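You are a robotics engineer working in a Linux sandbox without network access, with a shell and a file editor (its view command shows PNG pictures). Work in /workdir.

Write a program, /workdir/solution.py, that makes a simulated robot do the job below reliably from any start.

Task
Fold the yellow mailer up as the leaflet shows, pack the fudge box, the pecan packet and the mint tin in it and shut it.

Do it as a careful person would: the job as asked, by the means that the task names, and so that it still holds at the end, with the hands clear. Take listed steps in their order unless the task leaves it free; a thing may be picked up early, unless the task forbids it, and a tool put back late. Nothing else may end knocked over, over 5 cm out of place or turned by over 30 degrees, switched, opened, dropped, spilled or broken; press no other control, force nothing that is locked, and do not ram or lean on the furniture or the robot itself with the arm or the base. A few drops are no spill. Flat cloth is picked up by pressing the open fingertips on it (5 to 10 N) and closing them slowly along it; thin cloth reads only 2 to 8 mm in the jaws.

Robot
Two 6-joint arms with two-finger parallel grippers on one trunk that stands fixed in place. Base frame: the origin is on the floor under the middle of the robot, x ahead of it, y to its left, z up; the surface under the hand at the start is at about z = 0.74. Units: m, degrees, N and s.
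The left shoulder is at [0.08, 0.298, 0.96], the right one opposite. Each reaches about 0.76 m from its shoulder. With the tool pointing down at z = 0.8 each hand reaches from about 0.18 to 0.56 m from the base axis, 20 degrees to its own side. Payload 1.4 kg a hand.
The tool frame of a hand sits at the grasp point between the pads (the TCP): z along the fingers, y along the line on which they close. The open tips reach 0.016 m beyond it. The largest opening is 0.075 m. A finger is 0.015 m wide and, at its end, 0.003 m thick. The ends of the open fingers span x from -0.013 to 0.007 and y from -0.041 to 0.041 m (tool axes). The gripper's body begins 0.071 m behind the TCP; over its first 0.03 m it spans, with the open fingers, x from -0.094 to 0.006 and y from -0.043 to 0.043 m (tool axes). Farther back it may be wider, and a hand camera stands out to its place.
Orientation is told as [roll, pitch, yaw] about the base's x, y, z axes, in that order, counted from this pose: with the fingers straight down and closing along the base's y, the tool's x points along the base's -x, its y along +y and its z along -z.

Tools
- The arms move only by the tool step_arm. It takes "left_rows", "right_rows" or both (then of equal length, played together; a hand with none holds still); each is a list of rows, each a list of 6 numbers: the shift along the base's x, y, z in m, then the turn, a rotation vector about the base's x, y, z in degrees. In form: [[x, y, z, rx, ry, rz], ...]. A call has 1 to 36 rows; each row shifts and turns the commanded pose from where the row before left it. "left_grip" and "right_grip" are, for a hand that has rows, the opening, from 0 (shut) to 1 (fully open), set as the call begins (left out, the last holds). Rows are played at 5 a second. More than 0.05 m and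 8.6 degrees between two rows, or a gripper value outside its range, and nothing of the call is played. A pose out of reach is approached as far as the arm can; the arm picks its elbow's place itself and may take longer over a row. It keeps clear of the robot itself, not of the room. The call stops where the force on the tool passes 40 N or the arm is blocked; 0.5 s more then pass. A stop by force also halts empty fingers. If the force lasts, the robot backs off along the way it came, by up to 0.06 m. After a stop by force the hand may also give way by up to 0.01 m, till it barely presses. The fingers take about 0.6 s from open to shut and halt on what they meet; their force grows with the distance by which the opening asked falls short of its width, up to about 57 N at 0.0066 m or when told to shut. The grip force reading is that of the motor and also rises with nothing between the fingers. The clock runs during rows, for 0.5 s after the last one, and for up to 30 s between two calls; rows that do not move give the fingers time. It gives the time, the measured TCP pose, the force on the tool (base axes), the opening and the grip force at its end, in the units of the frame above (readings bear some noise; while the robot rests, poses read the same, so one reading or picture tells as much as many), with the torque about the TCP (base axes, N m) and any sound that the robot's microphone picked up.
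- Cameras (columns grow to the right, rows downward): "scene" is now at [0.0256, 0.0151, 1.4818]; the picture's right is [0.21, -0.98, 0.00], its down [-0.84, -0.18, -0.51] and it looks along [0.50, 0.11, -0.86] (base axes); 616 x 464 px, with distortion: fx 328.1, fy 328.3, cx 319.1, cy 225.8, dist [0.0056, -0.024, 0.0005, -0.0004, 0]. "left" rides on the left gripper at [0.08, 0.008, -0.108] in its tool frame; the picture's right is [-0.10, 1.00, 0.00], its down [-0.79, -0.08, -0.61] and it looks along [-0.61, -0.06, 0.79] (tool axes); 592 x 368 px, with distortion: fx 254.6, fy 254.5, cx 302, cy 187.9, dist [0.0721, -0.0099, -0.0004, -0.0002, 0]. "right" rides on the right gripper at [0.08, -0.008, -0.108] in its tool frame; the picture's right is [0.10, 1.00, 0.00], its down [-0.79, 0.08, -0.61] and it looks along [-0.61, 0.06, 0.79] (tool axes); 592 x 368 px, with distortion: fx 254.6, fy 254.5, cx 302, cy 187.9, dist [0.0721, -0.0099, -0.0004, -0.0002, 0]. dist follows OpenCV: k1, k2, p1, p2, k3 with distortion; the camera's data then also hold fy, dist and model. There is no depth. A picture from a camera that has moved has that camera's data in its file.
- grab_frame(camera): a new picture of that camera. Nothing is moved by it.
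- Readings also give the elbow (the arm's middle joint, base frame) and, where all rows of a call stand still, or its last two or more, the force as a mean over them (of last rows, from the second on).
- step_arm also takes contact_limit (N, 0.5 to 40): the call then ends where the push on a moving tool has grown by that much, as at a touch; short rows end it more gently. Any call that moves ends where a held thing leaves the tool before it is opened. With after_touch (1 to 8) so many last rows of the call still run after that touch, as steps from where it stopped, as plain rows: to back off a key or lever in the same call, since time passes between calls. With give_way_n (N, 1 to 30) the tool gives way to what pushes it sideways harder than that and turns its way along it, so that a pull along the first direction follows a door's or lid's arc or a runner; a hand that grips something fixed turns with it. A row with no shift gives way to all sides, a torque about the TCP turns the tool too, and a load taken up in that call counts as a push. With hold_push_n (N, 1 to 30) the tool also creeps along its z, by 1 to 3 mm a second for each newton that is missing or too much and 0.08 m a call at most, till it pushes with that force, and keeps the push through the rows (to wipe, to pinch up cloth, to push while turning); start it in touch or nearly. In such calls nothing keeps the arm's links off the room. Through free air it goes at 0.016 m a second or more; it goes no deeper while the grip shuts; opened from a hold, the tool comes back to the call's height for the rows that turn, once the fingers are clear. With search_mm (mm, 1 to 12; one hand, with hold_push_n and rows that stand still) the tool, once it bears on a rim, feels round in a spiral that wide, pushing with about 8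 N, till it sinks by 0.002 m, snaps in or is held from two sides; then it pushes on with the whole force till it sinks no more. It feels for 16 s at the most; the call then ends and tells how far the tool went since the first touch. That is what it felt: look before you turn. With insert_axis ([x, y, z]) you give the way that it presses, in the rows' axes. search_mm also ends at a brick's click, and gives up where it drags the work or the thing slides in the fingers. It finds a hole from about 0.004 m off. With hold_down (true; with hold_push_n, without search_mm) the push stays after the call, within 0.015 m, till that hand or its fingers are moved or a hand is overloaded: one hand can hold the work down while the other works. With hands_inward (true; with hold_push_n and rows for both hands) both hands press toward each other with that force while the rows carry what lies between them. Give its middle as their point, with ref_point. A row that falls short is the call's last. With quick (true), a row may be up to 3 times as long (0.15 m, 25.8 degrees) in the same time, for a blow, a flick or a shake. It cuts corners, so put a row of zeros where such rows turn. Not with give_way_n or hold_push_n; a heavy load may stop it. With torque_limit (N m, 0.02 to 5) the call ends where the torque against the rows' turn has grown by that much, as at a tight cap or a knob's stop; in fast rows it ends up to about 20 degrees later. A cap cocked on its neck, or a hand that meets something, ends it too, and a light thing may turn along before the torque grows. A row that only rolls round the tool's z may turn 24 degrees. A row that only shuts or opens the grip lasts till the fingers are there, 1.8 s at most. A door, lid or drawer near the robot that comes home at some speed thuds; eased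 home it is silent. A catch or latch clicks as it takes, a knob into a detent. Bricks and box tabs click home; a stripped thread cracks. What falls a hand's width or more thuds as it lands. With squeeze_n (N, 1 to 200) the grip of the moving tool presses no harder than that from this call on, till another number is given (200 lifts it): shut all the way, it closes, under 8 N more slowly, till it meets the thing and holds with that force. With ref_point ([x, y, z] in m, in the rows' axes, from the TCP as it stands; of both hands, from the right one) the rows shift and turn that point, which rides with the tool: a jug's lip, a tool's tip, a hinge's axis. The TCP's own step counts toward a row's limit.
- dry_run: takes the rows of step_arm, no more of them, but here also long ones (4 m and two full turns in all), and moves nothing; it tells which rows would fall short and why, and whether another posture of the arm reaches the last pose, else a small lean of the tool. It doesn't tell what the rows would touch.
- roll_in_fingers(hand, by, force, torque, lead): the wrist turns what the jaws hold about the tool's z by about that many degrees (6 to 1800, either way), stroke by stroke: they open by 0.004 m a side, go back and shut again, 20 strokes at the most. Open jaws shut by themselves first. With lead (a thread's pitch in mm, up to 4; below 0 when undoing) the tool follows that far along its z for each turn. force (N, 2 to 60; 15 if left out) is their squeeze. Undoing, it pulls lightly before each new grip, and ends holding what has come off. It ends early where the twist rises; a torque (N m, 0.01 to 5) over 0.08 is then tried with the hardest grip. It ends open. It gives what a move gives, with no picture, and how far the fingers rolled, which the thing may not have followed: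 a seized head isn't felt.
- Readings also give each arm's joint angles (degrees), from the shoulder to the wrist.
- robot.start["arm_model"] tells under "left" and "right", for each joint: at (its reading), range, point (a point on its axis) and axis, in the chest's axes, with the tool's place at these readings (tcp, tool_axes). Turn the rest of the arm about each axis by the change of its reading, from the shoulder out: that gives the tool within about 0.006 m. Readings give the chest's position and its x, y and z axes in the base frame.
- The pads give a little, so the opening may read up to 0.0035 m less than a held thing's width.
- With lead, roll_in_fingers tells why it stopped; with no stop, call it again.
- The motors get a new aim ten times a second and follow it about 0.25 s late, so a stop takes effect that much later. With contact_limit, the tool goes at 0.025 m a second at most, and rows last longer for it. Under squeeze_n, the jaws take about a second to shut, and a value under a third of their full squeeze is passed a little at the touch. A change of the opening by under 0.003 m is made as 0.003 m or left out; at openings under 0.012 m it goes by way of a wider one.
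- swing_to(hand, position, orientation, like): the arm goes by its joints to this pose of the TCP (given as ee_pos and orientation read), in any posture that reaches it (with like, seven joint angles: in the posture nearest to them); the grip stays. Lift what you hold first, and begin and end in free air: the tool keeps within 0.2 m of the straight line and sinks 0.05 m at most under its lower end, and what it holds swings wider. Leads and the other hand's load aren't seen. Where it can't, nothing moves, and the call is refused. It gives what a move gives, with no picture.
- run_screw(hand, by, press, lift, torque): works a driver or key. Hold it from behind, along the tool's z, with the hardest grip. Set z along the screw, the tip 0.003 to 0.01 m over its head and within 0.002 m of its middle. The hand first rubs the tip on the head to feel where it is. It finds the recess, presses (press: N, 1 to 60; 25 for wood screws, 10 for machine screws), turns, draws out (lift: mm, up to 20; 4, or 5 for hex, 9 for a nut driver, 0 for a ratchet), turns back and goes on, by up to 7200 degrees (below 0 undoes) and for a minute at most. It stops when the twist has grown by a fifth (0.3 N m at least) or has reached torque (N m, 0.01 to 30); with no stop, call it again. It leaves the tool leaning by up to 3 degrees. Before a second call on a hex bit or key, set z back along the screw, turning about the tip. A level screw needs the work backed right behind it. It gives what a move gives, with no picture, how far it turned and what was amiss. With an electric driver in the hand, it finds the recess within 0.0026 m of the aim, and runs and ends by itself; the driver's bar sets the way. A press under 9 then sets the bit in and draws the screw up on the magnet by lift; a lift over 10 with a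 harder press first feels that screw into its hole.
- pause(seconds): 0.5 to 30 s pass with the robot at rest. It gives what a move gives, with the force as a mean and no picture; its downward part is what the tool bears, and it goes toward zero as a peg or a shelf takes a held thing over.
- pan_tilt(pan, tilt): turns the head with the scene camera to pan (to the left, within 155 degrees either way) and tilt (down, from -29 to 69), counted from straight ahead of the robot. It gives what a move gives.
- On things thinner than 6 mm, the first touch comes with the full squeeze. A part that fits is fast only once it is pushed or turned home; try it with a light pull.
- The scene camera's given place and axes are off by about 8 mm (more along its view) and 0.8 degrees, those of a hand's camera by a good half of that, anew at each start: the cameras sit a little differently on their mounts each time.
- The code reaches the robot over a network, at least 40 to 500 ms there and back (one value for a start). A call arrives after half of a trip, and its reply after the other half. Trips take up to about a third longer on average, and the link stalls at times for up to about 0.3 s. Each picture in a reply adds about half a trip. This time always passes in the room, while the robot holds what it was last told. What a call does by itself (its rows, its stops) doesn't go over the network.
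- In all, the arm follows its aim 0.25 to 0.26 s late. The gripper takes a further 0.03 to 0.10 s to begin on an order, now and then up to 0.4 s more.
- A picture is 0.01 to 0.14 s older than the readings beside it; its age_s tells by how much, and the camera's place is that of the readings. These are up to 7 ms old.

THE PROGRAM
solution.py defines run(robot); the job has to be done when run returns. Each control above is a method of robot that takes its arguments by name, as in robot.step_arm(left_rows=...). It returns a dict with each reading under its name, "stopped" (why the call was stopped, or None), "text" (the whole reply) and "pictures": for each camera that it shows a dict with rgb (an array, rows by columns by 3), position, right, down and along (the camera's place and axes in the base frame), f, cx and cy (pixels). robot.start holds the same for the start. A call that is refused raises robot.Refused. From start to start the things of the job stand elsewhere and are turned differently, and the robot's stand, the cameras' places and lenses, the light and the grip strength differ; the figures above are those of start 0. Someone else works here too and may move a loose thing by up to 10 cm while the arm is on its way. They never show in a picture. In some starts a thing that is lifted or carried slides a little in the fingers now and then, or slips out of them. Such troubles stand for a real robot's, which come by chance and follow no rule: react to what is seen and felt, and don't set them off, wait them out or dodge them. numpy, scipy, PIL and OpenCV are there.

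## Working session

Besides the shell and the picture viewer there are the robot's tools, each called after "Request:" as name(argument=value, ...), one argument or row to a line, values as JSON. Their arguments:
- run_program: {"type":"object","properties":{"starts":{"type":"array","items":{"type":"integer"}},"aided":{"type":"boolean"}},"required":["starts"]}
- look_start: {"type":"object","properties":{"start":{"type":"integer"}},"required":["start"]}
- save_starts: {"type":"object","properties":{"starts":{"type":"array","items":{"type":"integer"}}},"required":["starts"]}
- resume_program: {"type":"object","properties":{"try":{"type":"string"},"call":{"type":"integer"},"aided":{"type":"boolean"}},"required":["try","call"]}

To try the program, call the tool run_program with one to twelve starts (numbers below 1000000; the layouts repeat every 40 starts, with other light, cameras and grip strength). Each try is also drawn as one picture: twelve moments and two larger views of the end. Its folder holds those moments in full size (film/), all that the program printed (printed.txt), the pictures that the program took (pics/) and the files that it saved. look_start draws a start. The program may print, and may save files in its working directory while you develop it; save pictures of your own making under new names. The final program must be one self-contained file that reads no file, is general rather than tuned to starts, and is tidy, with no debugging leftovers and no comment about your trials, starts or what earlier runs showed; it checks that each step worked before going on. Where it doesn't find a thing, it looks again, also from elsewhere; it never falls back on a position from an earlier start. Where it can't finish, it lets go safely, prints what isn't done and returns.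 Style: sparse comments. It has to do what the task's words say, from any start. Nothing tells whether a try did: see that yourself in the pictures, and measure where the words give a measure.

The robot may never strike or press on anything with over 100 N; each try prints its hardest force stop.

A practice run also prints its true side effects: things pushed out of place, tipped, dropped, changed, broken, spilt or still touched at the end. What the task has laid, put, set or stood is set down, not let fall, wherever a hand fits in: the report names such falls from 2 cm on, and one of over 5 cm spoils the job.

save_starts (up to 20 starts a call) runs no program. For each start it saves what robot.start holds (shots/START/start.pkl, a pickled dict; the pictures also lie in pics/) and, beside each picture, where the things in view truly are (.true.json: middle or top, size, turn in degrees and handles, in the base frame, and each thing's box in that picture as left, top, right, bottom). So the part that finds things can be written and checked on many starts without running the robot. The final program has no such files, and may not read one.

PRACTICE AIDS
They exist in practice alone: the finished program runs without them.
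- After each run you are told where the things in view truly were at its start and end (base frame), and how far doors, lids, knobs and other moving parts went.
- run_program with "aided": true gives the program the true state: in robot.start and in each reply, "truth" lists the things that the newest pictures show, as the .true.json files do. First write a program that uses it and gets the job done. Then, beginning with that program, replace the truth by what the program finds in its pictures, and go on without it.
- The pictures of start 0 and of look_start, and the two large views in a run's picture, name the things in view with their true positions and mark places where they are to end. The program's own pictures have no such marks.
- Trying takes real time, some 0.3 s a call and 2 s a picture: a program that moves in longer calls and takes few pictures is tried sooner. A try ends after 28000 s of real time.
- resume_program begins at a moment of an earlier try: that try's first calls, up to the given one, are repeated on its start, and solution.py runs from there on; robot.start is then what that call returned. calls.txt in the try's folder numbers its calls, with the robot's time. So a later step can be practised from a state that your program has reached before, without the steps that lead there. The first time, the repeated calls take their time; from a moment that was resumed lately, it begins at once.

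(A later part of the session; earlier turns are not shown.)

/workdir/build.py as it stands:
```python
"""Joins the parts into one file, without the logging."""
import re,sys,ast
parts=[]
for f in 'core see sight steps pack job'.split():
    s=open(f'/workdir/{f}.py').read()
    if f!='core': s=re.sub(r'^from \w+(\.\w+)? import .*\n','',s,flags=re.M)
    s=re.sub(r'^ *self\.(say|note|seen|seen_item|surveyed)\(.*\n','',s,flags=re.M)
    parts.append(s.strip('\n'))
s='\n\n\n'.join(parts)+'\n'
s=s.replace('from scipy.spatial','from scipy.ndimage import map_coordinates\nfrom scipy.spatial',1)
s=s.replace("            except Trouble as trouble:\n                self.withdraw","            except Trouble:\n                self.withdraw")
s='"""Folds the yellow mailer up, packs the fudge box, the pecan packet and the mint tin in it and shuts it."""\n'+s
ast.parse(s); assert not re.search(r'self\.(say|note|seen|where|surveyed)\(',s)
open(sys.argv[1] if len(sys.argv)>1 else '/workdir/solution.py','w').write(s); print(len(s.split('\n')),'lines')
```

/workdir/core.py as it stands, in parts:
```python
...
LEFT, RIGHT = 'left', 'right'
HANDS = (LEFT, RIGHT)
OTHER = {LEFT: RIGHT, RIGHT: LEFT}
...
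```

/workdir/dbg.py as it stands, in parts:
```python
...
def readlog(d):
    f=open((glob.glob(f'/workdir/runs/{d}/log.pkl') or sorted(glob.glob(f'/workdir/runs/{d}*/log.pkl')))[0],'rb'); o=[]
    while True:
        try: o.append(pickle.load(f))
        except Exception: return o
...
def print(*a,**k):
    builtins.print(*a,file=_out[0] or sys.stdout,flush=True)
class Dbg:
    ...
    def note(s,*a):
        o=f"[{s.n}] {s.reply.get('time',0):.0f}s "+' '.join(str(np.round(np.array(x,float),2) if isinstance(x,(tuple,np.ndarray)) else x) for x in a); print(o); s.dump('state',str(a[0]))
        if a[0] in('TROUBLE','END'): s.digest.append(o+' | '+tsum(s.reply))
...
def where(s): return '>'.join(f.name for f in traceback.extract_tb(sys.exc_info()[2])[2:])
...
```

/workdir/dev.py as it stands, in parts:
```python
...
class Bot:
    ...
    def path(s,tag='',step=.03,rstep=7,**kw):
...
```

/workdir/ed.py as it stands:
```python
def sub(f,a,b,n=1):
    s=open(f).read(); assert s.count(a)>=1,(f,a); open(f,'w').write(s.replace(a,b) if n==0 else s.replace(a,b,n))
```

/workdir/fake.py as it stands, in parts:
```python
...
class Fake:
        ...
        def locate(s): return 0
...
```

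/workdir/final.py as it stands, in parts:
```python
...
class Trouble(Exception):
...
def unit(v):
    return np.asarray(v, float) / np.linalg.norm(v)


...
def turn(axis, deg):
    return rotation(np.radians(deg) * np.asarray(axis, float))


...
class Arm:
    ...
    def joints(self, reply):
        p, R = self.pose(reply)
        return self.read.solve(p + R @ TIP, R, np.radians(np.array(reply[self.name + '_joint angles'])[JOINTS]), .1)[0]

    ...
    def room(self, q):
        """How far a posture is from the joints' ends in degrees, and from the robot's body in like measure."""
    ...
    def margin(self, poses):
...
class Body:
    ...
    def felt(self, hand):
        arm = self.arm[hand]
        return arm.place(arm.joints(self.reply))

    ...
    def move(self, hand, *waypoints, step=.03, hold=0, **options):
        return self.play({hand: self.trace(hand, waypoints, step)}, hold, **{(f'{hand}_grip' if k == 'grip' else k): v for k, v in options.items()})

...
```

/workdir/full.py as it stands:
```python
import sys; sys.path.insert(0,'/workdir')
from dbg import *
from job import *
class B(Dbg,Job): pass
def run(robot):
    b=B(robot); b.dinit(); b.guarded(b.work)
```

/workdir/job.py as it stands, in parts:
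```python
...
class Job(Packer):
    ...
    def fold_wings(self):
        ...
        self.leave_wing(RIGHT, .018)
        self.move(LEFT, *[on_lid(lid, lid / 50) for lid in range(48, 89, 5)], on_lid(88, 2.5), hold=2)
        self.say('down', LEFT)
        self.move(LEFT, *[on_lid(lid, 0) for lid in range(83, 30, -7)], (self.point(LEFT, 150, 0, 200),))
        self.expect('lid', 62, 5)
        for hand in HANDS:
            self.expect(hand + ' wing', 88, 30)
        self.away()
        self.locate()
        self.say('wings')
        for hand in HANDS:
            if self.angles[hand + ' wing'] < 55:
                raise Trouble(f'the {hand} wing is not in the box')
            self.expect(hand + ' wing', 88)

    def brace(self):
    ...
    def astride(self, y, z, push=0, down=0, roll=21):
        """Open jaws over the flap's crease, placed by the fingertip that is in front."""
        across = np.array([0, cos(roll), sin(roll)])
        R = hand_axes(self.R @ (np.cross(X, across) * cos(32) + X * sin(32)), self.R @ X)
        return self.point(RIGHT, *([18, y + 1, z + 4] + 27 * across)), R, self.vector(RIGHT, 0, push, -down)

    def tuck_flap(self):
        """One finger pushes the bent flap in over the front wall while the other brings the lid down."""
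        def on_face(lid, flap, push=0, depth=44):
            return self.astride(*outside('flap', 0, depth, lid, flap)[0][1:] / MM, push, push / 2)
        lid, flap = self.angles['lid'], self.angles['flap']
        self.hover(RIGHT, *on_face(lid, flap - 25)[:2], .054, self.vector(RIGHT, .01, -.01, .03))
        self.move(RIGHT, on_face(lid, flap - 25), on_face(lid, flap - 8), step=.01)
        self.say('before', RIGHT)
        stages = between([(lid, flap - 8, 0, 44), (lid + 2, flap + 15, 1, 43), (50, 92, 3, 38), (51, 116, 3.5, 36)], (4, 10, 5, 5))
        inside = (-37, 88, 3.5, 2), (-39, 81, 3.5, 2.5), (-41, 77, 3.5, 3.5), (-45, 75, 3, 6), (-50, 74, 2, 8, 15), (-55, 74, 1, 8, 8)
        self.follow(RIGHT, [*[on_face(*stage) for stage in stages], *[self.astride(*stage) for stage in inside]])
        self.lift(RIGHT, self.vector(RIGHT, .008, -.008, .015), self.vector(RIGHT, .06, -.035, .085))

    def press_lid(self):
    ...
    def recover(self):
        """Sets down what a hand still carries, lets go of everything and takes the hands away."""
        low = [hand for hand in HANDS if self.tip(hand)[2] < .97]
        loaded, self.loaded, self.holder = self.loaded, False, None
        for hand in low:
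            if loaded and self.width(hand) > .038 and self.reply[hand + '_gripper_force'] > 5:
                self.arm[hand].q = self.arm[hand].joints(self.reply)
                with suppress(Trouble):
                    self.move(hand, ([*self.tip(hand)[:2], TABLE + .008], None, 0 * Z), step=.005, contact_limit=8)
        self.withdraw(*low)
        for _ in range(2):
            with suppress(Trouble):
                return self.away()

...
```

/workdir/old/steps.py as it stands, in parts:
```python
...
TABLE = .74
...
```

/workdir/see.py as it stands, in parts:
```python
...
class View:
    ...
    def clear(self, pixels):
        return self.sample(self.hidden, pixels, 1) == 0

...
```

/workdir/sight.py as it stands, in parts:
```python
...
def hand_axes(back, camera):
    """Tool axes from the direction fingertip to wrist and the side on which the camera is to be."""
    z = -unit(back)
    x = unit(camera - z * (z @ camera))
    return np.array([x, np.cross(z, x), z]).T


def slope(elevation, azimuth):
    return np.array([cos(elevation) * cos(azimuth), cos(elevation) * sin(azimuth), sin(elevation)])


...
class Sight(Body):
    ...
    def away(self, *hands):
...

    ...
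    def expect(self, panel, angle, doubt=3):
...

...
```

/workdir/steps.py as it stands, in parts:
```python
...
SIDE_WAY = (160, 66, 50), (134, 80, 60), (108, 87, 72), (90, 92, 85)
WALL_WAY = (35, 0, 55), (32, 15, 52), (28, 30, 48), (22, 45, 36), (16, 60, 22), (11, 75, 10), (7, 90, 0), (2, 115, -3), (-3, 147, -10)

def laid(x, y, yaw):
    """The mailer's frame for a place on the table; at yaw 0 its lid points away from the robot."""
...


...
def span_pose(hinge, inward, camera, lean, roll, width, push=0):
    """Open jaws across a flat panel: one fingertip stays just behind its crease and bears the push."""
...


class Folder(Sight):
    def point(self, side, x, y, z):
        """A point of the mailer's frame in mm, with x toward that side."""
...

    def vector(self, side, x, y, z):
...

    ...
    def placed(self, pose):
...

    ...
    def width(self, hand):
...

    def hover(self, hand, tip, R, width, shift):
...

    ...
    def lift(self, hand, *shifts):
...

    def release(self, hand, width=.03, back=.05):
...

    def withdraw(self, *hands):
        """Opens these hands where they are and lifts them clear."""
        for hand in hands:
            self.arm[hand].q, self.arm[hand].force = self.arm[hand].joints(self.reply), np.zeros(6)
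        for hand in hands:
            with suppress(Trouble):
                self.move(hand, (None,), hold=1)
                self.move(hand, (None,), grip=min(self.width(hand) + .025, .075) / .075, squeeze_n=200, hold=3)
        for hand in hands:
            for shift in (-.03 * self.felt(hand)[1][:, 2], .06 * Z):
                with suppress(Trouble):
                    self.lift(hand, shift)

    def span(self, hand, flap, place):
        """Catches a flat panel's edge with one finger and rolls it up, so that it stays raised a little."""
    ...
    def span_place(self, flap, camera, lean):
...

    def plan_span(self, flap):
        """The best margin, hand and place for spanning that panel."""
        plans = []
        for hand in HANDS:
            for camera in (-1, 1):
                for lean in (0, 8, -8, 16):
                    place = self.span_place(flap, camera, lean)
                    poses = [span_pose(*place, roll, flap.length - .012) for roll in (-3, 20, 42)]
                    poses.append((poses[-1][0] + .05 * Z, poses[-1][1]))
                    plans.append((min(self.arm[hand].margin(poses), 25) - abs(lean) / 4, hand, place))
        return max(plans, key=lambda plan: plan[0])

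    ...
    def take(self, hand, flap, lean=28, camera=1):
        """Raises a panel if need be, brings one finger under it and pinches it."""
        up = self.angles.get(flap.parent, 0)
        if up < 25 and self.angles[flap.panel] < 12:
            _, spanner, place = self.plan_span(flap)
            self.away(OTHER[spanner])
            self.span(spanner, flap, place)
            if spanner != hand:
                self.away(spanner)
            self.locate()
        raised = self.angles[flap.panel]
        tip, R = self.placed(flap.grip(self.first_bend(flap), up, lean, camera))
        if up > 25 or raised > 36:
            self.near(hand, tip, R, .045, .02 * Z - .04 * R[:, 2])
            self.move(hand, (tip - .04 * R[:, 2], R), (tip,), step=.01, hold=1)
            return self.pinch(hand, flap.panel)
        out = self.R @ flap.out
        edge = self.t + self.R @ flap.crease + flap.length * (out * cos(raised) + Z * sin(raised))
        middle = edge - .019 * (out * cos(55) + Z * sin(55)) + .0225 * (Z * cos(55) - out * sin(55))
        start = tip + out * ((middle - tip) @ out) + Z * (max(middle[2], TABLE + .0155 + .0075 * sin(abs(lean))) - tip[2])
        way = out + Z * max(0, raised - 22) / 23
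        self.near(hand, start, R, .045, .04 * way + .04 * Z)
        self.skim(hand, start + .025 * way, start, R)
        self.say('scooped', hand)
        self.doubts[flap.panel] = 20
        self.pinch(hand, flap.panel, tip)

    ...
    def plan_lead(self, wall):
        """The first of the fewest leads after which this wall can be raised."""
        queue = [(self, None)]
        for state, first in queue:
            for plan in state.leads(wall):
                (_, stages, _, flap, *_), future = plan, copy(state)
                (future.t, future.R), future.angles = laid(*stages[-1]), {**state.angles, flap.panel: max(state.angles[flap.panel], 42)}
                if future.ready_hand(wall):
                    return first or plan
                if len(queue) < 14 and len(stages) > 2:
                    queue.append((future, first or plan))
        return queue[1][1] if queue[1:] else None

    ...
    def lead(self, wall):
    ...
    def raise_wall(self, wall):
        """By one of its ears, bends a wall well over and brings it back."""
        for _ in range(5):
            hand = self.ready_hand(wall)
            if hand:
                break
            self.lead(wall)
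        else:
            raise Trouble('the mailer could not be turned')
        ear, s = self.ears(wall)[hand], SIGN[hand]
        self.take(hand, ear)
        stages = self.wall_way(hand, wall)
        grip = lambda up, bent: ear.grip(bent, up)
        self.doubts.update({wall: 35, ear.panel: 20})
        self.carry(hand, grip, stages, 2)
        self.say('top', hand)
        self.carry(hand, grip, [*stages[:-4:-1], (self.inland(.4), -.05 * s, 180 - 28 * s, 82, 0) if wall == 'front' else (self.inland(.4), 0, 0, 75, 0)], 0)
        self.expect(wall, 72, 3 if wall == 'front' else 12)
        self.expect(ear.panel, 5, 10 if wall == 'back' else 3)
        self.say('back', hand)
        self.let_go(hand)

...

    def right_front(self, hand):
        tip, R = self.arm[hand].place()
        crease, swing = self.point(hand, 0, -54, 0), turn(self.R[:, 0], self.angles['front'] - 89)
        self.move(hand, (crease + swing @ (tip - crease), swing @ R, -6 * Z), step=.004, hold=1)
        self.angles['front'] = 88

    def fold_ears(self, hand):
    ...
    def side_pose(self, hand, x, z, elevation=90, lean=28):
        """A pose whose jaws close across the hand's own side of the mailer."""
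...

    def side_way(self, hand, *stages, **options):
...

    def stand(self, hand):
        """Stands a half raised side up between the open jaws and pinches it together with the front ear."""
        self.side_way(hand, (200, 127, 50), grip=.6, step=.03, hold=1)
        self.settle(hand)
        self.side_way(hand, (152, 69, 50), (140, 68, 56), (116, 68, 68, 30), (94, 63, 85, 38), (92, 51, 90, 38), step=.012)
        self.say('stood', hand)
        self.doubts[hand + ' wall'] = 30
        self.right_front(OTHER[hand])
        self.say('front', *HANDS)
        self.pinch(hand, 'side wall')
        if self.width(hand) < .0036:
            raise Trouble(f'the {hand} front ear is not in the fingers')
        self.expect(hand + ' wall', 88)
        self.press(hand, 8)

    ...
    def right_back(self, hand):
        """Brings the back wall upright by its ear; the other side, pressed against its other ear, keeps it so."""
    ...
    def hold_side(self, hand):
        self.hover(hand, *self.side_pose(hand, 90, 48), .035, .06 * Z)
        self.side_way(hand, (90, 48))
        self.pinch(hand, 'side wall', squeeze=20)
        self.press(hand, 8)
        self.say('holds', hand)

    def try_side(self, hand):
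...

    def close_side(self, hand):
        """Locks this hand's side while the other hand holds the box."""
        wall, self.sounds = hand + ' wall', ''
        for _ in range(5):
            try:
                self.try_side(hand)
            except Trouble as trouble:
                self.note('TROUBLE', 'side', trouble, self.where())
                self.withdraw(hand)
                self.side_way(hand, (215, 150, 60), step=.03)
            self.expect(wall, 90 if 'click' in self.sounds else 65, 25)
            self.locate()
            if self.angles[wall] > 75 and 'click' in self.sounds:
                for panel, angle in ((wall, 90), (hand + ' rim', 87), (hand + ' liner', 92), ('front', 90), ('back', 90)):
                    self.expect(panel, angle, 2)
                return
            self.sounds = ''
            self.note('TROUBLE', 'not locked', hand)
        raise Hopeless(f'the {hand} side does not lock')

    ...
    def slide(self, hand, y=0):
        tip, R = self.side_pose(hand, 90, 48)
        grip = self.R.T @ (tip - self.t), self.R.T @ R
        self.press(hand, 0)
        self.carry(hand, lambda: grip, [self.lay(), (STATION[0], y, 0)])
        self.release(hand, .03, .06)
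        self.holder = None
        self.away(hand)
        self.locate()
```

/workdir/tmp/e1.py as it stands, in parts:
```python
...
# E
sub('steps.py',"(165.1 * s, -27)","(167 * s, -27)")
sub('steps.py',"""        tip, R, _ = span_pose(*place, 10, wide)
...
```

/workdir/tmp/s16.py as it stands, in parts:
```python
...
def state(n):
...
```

```bash
cd /workdir && python3 - <<'E'
from ed import sub
# a failed span is not planned again from the same place
sub('steps.py','''        plans = []
        for hand in HANDS:
            for camera in (-1, 1):
                for lean in (0, 8, -8, 16):
                    place = self.span_place(flap, camera, lean)
                    poses = [span_pose(*place, roll, flap.length - .012) for roll in (-3, 20, 42)]
                    poses.append((poses[-1][0] + .05 * Z, poses[-1][1]))
                    plans.append((min(self.arm[hand].margin(poses), 25) - abs(lean) / 4, hand, place))
''','''        plans = []
        for hand, camera, lean in product(HANDS, (-1, 1), (0, 8, -8, 16)):
            place = self.span_place(flap, camera, lean)
            poses = [span_pose(*place, roll, flap.length - .012) for roll in (-3, 20, 42)]
            poses.append((poses[-1][0] + .05 * Z, poses[-1][1]))
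            plans.append((min(self.arm[hand].margin(poses), 25) - abs(lean) / 4 - 25 * ((flap.panel, hand) in self.shunned), hand, place))
''')
sub('steps.py','''            self.away(OTHER[spanner])
            self.span(spanner, flap, place)
''','''            self.away(OTHER[spanner])
            self.shunned.add((flap.panel, spanner))
            self.span(spanner, flap, place)
            self.shunned.remove((flap.panel, spanner))
''')
sub('steps.py','''                (future.t, future.R), future.angles = laid(*stages[-1]), {**state.angles, flap.panel: max(state.angles[flap.panel], 42)}
''','''                (future.t, future.R), future.shunned = laid(*stages[-1]), set()
                future.angles = {**state.angles, flap.panel: max(state.angles[flap.panel], 42)}
''')
sub('steps.py','''            self.lead(wall)
        else:''','''            self.lead(wall)
            self.shunned.clear()
        else:''')
sub('job.py','tries=5','tries=8')
# side hold
sub('steps.py','''        self.hover(hand, *self.side_pose(hand, 90, 48), .035, .06 * Z)
        self.side_way(hand, (90, 48))
''','''        self.hover(hand, *self.side_pose(hand, *SIDE_HOLD), .035, .06 * Z)
        self.side_way(hand, SIDE_HOLD)
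''')
sub('steps.py','tip, R = self.side_pose(hand, 90, 48)','tip, R = self.side_pose(hand, *SIDE_HOLD)')
sub('steps.py','WALL_WAY = ','SIDE_HOLD = 91, 51, 90, 40\nWALL_WAY = ')
# one hand at a time
sub('steps.py','''    def withdraw(self, *hands):
        """Opens these hands where they are and lifts them clear."""
        for hand in hands:
            self.arm[hand].q, self.arm[hand].force = self.arm[hand].joints(self.reply), np.zeros(6)
        for hand in hands:
            with suppress(Trouble):
                self.move(hand, (None,), hold=1)
                self.move(hand, (None,), grip=min(self.width(hand) + .025, .075) / .075, squeeze_n=200, hold=3)
        for hand in hands:
            for shift in (-.03 * self.felt(hand)[1][:, 2], .06 * Z):
                with suppress(Trouble):
                    self.lift(hand, shift)
''','''    def withdraw(self, hand):
        """Opens a hand where it is and lifts it clear."""
        self.arm[hand].q, self.arm[hand].force = self.arm[hand].joints(self.reply), np.zeros(6)
        with suppress(Trouble):
            self.move(hand, (None,), hold=1)
            self.move(hand, (None,), grip=min(self.width(hand) + .025, .075) / .075, squeeze_n=200, hold=3)
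        for shift in (-.04 * self.felt(hand)[1][:, 2], .06 * Z):
            with suppress(Trouble):
                self.lift(hand, shift)
''')
sub('job.py','''        """Sets down what a hand still carries, lets go of everything and takes the hands away."""
        low = [hand for hand in HANDS if self.tip(hand)[2] < .97]
        loaded, self.loaded, self.holder = self.loaded, False, None
        for hand in low:
            if loaded and self.width(hand) > .038 and self.reply[hand + '_gripper_force'] > 5:
                self.arm[hand].q = self.arm[hand].joints(self.reply)
                with suppress(Trouble):
                    self.move(hand, ([*self.tip(hand)[:2], TABLE + .008], None, 0 * Z), step=.005, contact_limit=8)
        self.withdraw(*low)
        for _ in range(2):
''','''        """Sets down what a hand still carries and takes the hands away, the one that holds the mailer last."""
        low = [hand for hand in sorted(HANDS, key=lambda hand: hand == self.holder) if self.tip(hand)[2] < .97]
        loaded, self.loaded, self.holder = self.loaded, False, None
        for hand in low:
            if loaded and self.width(hand) > .038 and self.reply[hand + '_gripper_force'] > 5:
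                self.arm[hand].q = self.arm[hand].joints(self.reply)
                with suppress(Trouble):
                    self.move(hand, ([*self.tip(hand)[:2], TABLE + .008], None, 0 * Z), step=.005, contact_limit=8)
            self.withdraw(hand)
            with suppress(Trouble):
                self.away(hand)
        for _ in range(2):
''')
# retries under the other hand's hold
sub('steps.py','''    def right_front(self, hand):
        tip, R = self.arm[hand].place()
        crease, swing = self.point(hand, 0, -54, 0), turn(self.R[:, 0], self.angles['front'] - 89)
        self.move(hand, (crease + swing @ (tip - crease), swing @ R, -6 * Z), step=.004, hold=1)
        self.angles['front'] = 88
''','''    def tilt_front(self, hand, angle):
        tip, R = self.arm[hand].place()
        crease, swing = self.point(hand, 0, -54, 0), turn(self.R[:, 0], self.angles['front'] - angle)
        self.move(hand, (crease + swing @ (tip - crease), swing @ R, -6 * Z), step=.004, hold=1)
        self.angles['front'] = angle
''')
sub('steps.py','''        self.side_way(hand, (200, 127, 50), grip=.6, step=.03, hold=1)
''','''        if self.angles['front'] > 80:
            self.tilt_front(OTHER[hand], 78)
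        self.side_way(hand, (200, 127, 50), grip=.6, step=.03, hold=1)
''')
sub('steps.py','self.right_front(OTHER[hand])','self.tilt_front(OTHER[hand], 89)')
sub('steps.py','''    def close_side(self, hand):
        """Locks this hand's side while the other hand holds the box."""
        wall, self.sounds = hand + ' wall', ''
        for _ in range(5):
            try:
                self.try_side(hand)
            except Trouble as trouble:
                self.note('TROUBLE', 'side', trouble, self.where())
                self.withdraw(hand)
                self.side_way(hand, (215, 150, 60), step=.03)
            self.expect(wall''','''    def attempt(self, step, hand):
        """Tells whether a hand's step went through; if not, that hand backs off, and the other keeps its hold."""
        try:
            step(hand)
        except Trouble as trouble:
            self.note('TROUBLE', step.__name__, trouble, self.where())
            self.withdraw(hand)
            self.side_way(hand, (215, 150, 60), step=.03)
            return False
        return True

    def persist(self, step, hand):
        for _ in range(4):
            self.locate()
            if self.attempt(step, hand):
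                return
        raise Trouble(f'the {hand} hand does not get hold of the mailer')

    def close_side(self, hand):
        """Locks this hand's side while the other hand holds the box."""
        wall, self.sounds = hand + ' wall', ''
        for _ in range(5):
            self.attempt(self.try_side, hand)
            self.expect(wall''')
sub('steps.py','''        self.locate()
        self.stand(RIGHT)
        self.release(LEFT, .04)
        self.holder = RIGHT
        self.locate()
        self.right_back(LEFT)
''','''        self.persist(self.stand, RIGHT)
        self.release(LEFT, .04)
        self.holder = RIGHT
        self.persist(self.right_back, LEFT)
''')
sub('build.py','''s=s.replace("            except Trouble as trouble:\\n                self.withdraw","            except Trouble:\\n                self.withdraw")''','''s=s.replace("        except Trouble as trouble:\\n            self.withdraw","        except Trouble:\\n            self.withdraw")''')
E
cp full.py solution.py; (SEEDS='[None]' timeout 500 python3 fake.py 0 2 5 10 15 > tmp/f1.txt 2>&1 &) ; SEEDS='[None]' timeout 500 python3 fake.py 20 25 27 31 35; cat tmp/f1.txt; grep -n "withdraw" *.py | grep -v -E "^(final|dev)"
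```

```text
20 None 723s cpu8 397 [  0.46   0.16 -71.  ]; park mint [ 0.38 -0.38]; lead f; lead b
25 None 877s cpu12 475 [  0.45  -0.04 -26.  ]; rake pecan packet[-0.08  0.07  0.  ]; rake pecan packet[-0.08  0.07  0.  ]; park peca [0.46 0.38]; rake mint tin[-0.11  0.    0.  ]; park mint [ 0.54 -0.36]; lead f; lead f; lead b; rake fudge box[-0.08 -0.07  0.  ]; park fudg [0.52 0.28]
27 None 779s cpu9 435 [   0.48   -0.1  -179.  ]; park fudg [0.39 0.38]; park peca [0.55 0.34]; park mint [ 0.33 -0.38]; lead f; lead b; lead b
31 None 734s cpu8 399 [ 0.41 -0.09 56.  ]; park peca [0.54 0.36]; lead f; lead b
35 None 815s cpu10 444 [0.41 0.08 2.  ]; park mint [ 0.54 -0.36]; park fudg [0.38 0.42]; park peca [0.52 0.4 ]; lead f; lead f; lead b; lead b
0 None 810s cpu13 446 [0.4  0.11 1.  ]; park mint [ 0.44 -0.38]; park peca [0.52 0.42]; lead f; lead f; lead b; lead b; park fudg [0.3 0.4]
2 None 773s cpu7 427 [  0.41   0.08 -70.  ]; park mint [ 0.36 -0.38]; park peca [0.44 0.38]; lead f; lead b; park fudg [0.34 0.34]
5 None 795s cpu13 432 [ 0.34 -0.09  1.  ]; park fudg [0.34 0.38]; park peca [0.52 0.36]; lead f; lead f; lead b; lead b
10 None 822s cpu11 449 [0.46 0.04 7.  ]; park peca [0.53 0.38]; park mint [ 0.47 -0.38]; lead f; lead f; lead b; rake fudge box[-0.06 -0.1   0.  ]; rake fudge box[-0.1  -0.04  0.  ]; park fudg [0.53 0.26]
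build.py:11:s=s.replace("        except Trouble as trouble:\n            self.withdraw","        except Trouble:\n            self.withdraw")
job.py:191:            self.withdraw(hand)
steps.py:113:    def withdraw(self, hand):
steps.py:598:            self.withdraw(hand)
```

```bash
cd /workdir && cat > tmp/holdroom.py <<'E'
import sys; sys.path.insert(0,'/workdir')
from fake import *
from job import *
j=Job(Fake(0))
for pose in ((90,48),(91,50,90,35),(91,51,90,40)):
    print(pose)
    for x in (.37,.40,.43,.45,.48):
        o=f'{x} '
        for y,yaw in ((0,0),(0,10),(0,-10),(.06,0),(.12,0),(-.06,0),(.12,10),(.12,-10)):
            j.t,j.R=laid(x,y,yaw); tip,R=j.side_pose(LEFT,*pose)
            o+=f'{j.arm[LEFT].margin([(tip,R),(tip+.06*Z,R),(tip-.06*R[:,2],R)]):5.0f}'
        print(o)
E
python3 tmp/holdroom.py
```

```text
(90, 48)
0.37    14    9   20   14    6   11    7    8
0.4    20   18   22   20   17   15   17   20
0.43    25   21   29   27   27   18   22   31
0.45    27   24   31   35   35   20   30   39
0.48    30   26   33   38   46   23   42   51
(91, 50, 90, 35)
0.37     6    0   13    6   -4    6   -0   -3
0.4    13   12   16   13    6   11    9    9
0.43    21   16   27   21   17   15   16   20
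0.45    25   20   29   29   25   17   24   28
0.48    28   23   32   36   36   20   36   40
(91, 51, 90, 40)
0.37    -2   -7    6   -2  -10   -2   -7  -10
0.4     7    5   13    7    0    7    4    2
0.43    17   12   25   17   11   13   12   13
0.45    22   17   28   25   18   15   20   21
0.48    26   21   31   34   29   19   30   32
```

```bash
cd /workdir && cat > solution.py <<'E'
import sys; sys.path.insert(0,'/workdir')
from job import *
def run(robot):
    j=Job(robot); j.away()
    def probe(hand,d,n=36,step=.003):
        t=robot.dry_run(**{hand+'_rows':[list(step*np.array(d))+[0,0,0]]*n})['text']
        m=re.search(r'rows? (\d+)',t)
        return (int(m[1])*step*1e3 if m and 'meet' in t else t[:70] if m else 'free')
    for bx in (.40,):
        j.t,j.R=laid(bx,0,0)
        for name,pose in [('28',j.side_pose(LEFT,90,48)),('40',j.side_pose(LEFT,91,51,90,40)),('34',j.side_pose(LEFT,91,51,90,34)),('15',j.side_pose(LEFT,90,48,90,15)),('5',j.side_pose(LEFT,90,48,90,5)),
                ('15y',(j.point(LEFT,90,10,48),j.side_pose(LEFT,90,48,90,15)[1])),('5y',(j.point(LEFT,90,10,48),j.side_pose(LEFT,90,48,90,5)[1])),('-5y',(j.point(LEFT,90,10,48),j.side_pose(LEFT,90,48,90,-5)[1]))]:
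            j.hover(LEFT,*pose,.01,0)
            o=f'{name} room {j.arm[LEFT].room(j.arm[LEFT].q):.0f}: '
            for st in ((130,54,92),(130,19,96),(130,40,94),(130,90,102)):
                j.hover(RIGHT,*j.side_pose(RIGHT,*st),.026,0)
                r=probe(RIGHT,-j.R[:,0]); o+=f' {130-r:.0f}' if isinstance(r,float) else ' '+r
            print(o); j.hover(RIGHT,*j.side_pose(RIGHT,200,100),.026,0)
    j.away(); j.t,j.R=laid(.455,0,0); j.t=j.t+.02*Z
    j.hover(LEFT,*j.placed((MM * np.array([30, 87, 3]), hand_axes(slope(50, 182), -X))),0,0)
    for roll in (21,8):
        tip,R,_=j.astride(-55,74,0,0,roll)
        j.hover(RIGHT,tip+.06*j.R[:,0],R,.054,0); j.move(RIGHT,(tip+.02*j.R[:,0],))
        print('roll',roll,[(d,probe(RIGHT,j.R@unit(d))) for d in ((-1,0,0),(0,0,1),(0,1,0),(0,-1,0),(.06,-.035,.085),(.06,-.06,.06),(0,-1,1),(1,0,1),(-1,0,1))])
    print(robot.dry_run(right_rows=[list(-.02*j.R[:,0])+[0,0,0]]*8)['text'])
E
```

```text
(no output)
```

Request:
run_program(
  starts=[0],
  aided=true,
)

```text
start 0: the program ran to its end; ended at 126 s after 157 calls; force stops 0; side effects: none; picture: runs/127_start0/film.png
truly, at the start (base frame, m): yellow mailer middle [0.4, 0.108, 0.741], turned -89.0 degrees; fudge box middle [0.301, 0.407, 0.749], turned -158.0 degrees; yellow mailer inside top [0.404, 0.108, 0.743], turned -89.0 degrees; pecan packet middle [0.553, 0.327, 0.748], turned -106.0 degrees; mint tin middle [0.438, -0.321, 0.748], turned 178.0 degrees; yellow mailer right front ear middle [0.317, -0.007, 0.741], turned to -0.0 degrees (shut 90.0, open 0.0); yellow mailer left front ear middle [0.313, 0.22, 0.741], turned to -0.0 degrees (shut 90.0, open 0.0); yellow mailer right outer wall middle [0.402, -0.018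, 0.741], turned to -0.0 degrees (shut 90.0, open 0.0); yellow mailer front wall middle [0.314, 0.106, 0.741], turned to 0.0 degrees (shut 90.0, open 0.0); yellow mailer right wall top middle [0.403, -0.054, 0.741], turned to 0.0 degrees (shut 90.0, open 0.0); yellow mailer left wall top middle [0.398, 0.27, 0.741], turned to 0.0 degrees (shut 90.0, open 0.0); yellow mailer right inner wall middle [0.403, -0.089, 0.741], turned to 0.0 degrees (shut 90.0, open 0.0); yellow mailer left inner wall middle [0.397, 0.305, 0.741], turned to 0.0 degrees (shut 90.0, open 0.0); yellow mailer left outer wall middle [0.398, 0.234, 0.741], turned to -0.0 degrees (shut 90.0, open 0.0); yellow mailer left back ear middle [0.483, 0.223, 0.741], turned to 0.0 degrees (shut 90.0, open 0.0); yellow mailer right back ear middle [0.487, -0.004, 0.741], turned to 0.0 degrees (shut 90.0, open 0.0)
truly, at the end (base frame, m): yellow mailer middle [0.4, 0.108, 0.741], turned -89.0 degrees; fudge box middle [0.301, 0.407, 0.749], turned -158.0 degrees; yellow mailer inside top [0.404, 0.108, 0.743], turned -89.0 degrees; pecan packet middle [0.553, 0.327, 0.748], turned -106.0 degrees; mint tin middle [0.438, -0.321, 0.748], turned 178.0 degrees; yellow mailer right lid wing middle [0.573, 0.005, 0.741], turned to 0.0 degrees (shut 90.0, open 0.0); yellow mailer right back ear middle [0.487, -0.004, 0.741], turned to 0.0 degrees (shut 90.0, open 0.0); yellow mailer right wall top middle [0.403, -0.054, 0.741], turned to 0.0 degrees (shut 90.0, open 0.0); yellow mailer right outer wall middle [0.402, -0.018, 0.741], turned to -0.0 degrees (shut 90.0, open 0.0); yellow mailer right inner wall middle [0.403, -0.089, 0.741], turned to 0.0 degrees (shut 90.0, open 0.0); yellow mailer lid middle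 [0.572, 0.111, 0.741], turned to -0.0 degrees (shut 90.0, open 0.0); yellow mailer back wall middle [0.487, 0.109, 0.741], turned to -0.0 degrees (shut 90.0, open 0.0); yellow mailer right front ear middle [0.317, -0.007, 0.741], turned to -0.0 degrees (shut 90.0, open 0.0); yellow mailer tuck flap middle [0.653, 0.112, 0.741], turned to -0.0 degrees (shut 90.0, open 0.0); yellow mailer front wall middle [0.314, 0.106, 0.741], turned to 0.0 degrees (shut 90.0, open 0.0); yellow mailer left lid wing middle [0.57, 0.217, 0.741], turned to 0.0 degrees (shut 90.0, open 0.0)
truly, parts that move: yellow mailer right front ear turns from 90 (shut) to 0 (open) degrees: -0 at the start, -0 to -0 on the way, -0 at the end; yellow mailer left front ear turns from 90 (shut) to 0 (open) degrees: -0 at the start, -0 to -0 on the way, -0 at the end; yellow mailer right outer wall turns from 90 (shut) to 0 (open) degrees: -0 at the start, -0 to -0 on the way, -0 at the end; yellow mailer front wall turns from 90 (shut) to 0 (open) degrees: 0 at the start, 0 to 0 on the way, 0 at the end; yellow mailer right wall top turns from 90 (shut) to 0 (open) degrees: 0 at the start, 0 to 0 on the way, 0 at the end; yellow mailer left wall top turns from 90 (shut) to 0 (open) degrees: 0 at the start, 0 to 0 on the way, 0 at the end; yellow mailer right inner wall turns from 90 (shut) to 0 (open) degrees: 0 at the start, 0 to 0 on the way, 0 at the end; yellow mailer left inner wall turns from 90 (shut) to 0 (open) degrees: 0 at the start, 0 to 0 on the way, 0 at the end
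28 room 25:  64 79 73 85
40 room 21:  43 43 49 49
34 room 23:  58 64 64 79
15 room 29:  37 43 28 64
5 room 32:  free 37 free 64
15y room 32:  free 28 free 64
5y room 34:  free free free 37
-5y room 27:  free free free free
roll 21 [((-1, 0, 0), 102.00000000000001), ((0, 0, 1), 'free'), ((0, 1, 0), 'free'), ((0, -1, 0), 'free'), ((0.06, -0.035, 0.085), 'free'), ((0.06, -0.06, 0.06), 'free'), ((0, -1, 1), 'free'), ((1, 0, 1), 'free'), ((-1, 0, 1), 90.0)]
roll 8 [((-1, 0, 0), 81.0), ((0, 0, 1), 'free'), ((0, 1, 0), 99.0), ((0, -1, 0), 'free'), ((0.06, -0.035, 0.085), 'free'), ((0.06, -0.06, 0.06), 'free'), ((0, -1, 1), 'free'), ((1, 0, 1), 'free'), ((-1, 0, 1), 63.0)]
right hand would fall short: row 4, 5, 6, 7, 8 (row 4: the arm would meet the other arm; short by 0.007 m and 0.0 degrees; no clear posture reaches the last pose from here; it does with the tool turned by [22.0, -18.0, -8.0] degrees about the base axes)
```

```bash
cd /workdir && cat > tmp/q.py <<'E'
import sys; sys.path.insert(0,'/workdir')
from dbg import *
from job import *
for run,n in (('126_start3001',521),('118_start41',521),('110_start26',531)):
    L={e['n']:e for e in readlog(run) if e['name']!='state'}
    for k in (n,n+1):
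        d=L[k]['d']; t,R=d['t'],d['R']
        for h in HANDS:
            a=d['arm'][h]; f=lambda P:(np.round(R.T@(P[0]-t)*1e3),np.round(R.T@P[1][:,2],2))
            builtins.print(run,k,h,'cmd',*f(a.command),'meas',*f(a.pose(d['reply'])),d['reply'][h+'_joint angles'])
    builtins.print(np.round(np.array(L[n+1]['args']['right_rows'])[:,:3]@R*1e3)); builtins.print(np.round(np.array(L[n+1]['args']['right_rows'])[:,3:]@R,1))
E
python3 tmp/q.py
```

```text
126_start3001 521 left cmd [-14.  38. -70.] [ 0.52 -0.14 -0.84] meas [ 30. 100.  17.] [ 0.69  0.03 -0.72] [27.7, 72.8, 0.0, 45.4, 37.2, 52.8, -57.6]
126_start3001 521 right cmd [ 23. -37.  74.] [-0.46  0.09 -0.89] meas [ 13. -12. 102.] [-0.49  0.2  -0.85] [35.2, 31.8, 0.0, 99.1, 21.0, 74.1, -50.4]
126_start3001 522 left cmd [-14.  38. -70.] [ 0.52 -0.14 -0.84] meas [ 30. 100.  17.] [ 0.69  0.03 -0.72] [27.7, 72.8, 0.0, 45.4, 37.2, 52.8, -57.6]
126_start3001 522 right cmd [ 78. -51. 190.] [-0.49  0.19 -0.85] meas [ 14. -11. 102.] [-0.49  0.2  -0.85] [35.0, 32.0, 0.0, 98.6, 21.7, 74.0, -50.4]
[[  4.  13.   2.]
 [ -7.   6.  10.]
 [ -7.   6.  11.]
 [ 11. -11.  23.]
 [ 13.  -7.  18.]
 [ 13.  -7.  18.]
 [ 13.  -7.  18.]
 [ 13.  -7.  17.]]
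[[ 3.  -1.3 -0.6]
 [ 1.6  1.7  0.3]
 [ 1.6  1.7  0.3]
 [ 1.   0.   1.1]
 [ 0.1 -0.1  0.2]
 [ 0.  -0.   0. ]
 [ 0.  -0.   0. ]
 [ 0.  -0.1  0. ]]
118_start41 521 left cmd [-16.  36. -68.] [ 0.53 -0.13 -0.84] meas [28. 98. 17.] [ 0.69  0.03 -0.72] [27.4, 70.5, 0.0, 50.0, 34.4, 52.8, -57.1]
118_start41 521 right cmd [ 24. -42.  72.] [-0.45  0.09 -0.89] meas [ 10. -15. 101.] [-0.5   0.2  -0.84] [35.7, 31.2, 0.0, 100.8, 19.2, 73.5, -50.3]
118_start41 522 left cmd [-16.  36. -68.] [ 0.53 -0.13 -0.84] meas [28. 98. 17.] [ 0.69  0.03 -0.72] [27.4, 70.5, 0.0, 50.0, 34.4, 52.8, -57.1]
118_start41 522 right cmd [ 75. -54. 188.] [-0.51  0.19 -0.84] meas [ 11. -14. 101.] [-0.5   0.2  -0.84] [35.6, 31.3, 0.0, 100.4, 19.6, 73.6, -50.4]
[[  1.  14.   3.]
 [ -7.   6.  10.]
 [ -7.   6.  11.]
 [ 12. -11.  23.]
 [ 13.  -6.  18.]
 [ 13.  -7.  17.]
 [ 13.  -7.  17.]
 [ 13.  -7.  17.]]
[[ 3.4 -0.3 -0.6]
 [ 1.6  1.8  0.3]
 [ 1.6  1.8  0.4]
 [ 1.   0.   1.1]
 [ 0.1 -0.1  0.2]
 [ 0.  -0.   0. ]
 [ 0.  -0.   0. ]
 [ 0.  -0.1  0. ]]
110_start26 531 left cmd [ -2.  26. -66.] [ 0.51 -0.16 -0.84] meas [44. 86. 17.] [ 0.69  0.   -0.73] [29.2, 67.9, 0.0, 55.6, 30.6, 54.1, -53.9]
110_start26 531 right cmd [ 51. -42.  68.] [-0.39  0.03 -0.92] meas [ 45. -21.  86.] [-0.41  0.13 -0.9 ] [33.3, 32.3, 0.0, 99.8, 28.0, 73.8, -56.6]
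110_start26 532 left cmd [ -2.  26. -66.] [ 0.51 -0.16 -0.84] meas [44. 86. 17.] [ 0.69  0.   -0.73] [29.2, 67.9, 0.0, 55.6, 30.6, 54.1, -53.9]
110_start26 532 right cmd [ 64. -39. 188.] [-0.43  0.14 -0.89] meas [ 45. -21.  86.] [-0.41  0.13 -0.9 ] [33.3, 32.4, 0.0, 99.7, 28.1, 73.8, -56.5]
[[  7.   8.  -4.]
 [ -6.   6.   9.]
 [ -6.   6.   9.]
 [  2. -13.  22.]
 [  3.   6.  34.]
 [  7.  -5.  25.]
 [  7.  -5.  25.]]
[[ 2.  -2.  -0.3]
 [ 1.5  1.5  0.2]
 [ 1.5  1.5  0.2]
 [ 1.  -0.7  0.2]
 [ 1.5  1.4  1.1]
 [-0.1  0.1  0.1]
 [-0.   0.   0. ]]
```

```bash
cd /workdir && python3 - <<'E'
from ed import sub
sub('job.py','''        self.lift(RIGHT, self.vector(RIGHT, .008, -.008, .015), self.vector(RIGHT, .06, -.035, .085))
''','''        self.move(RIGHT, *[(self.tip(RIGHT) + self.vector(RIGHT, *shift), None, 0 * Z) for shift in ((.018, -.012, .01), (.06, -.035, .085))])
''')
E
cp full.py solution.py; SEEDS='[None]' timeout 500 python3 fake.py 1 2
```

```text
1 None 770s cpu7 422 [  0.52  -0.13 156.  ]; park mint [ 0.35 -0.42]; park peca [0.35 0.38]; lead f; lead b; lead b
2 None 772s cpu6 427 [  0.41   0.08 -70.  ]; park mint [ 0.36 -0.38]; park peca [0.44 0.38]; lead f; lead b; park fudg [0.34 0.34]
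```

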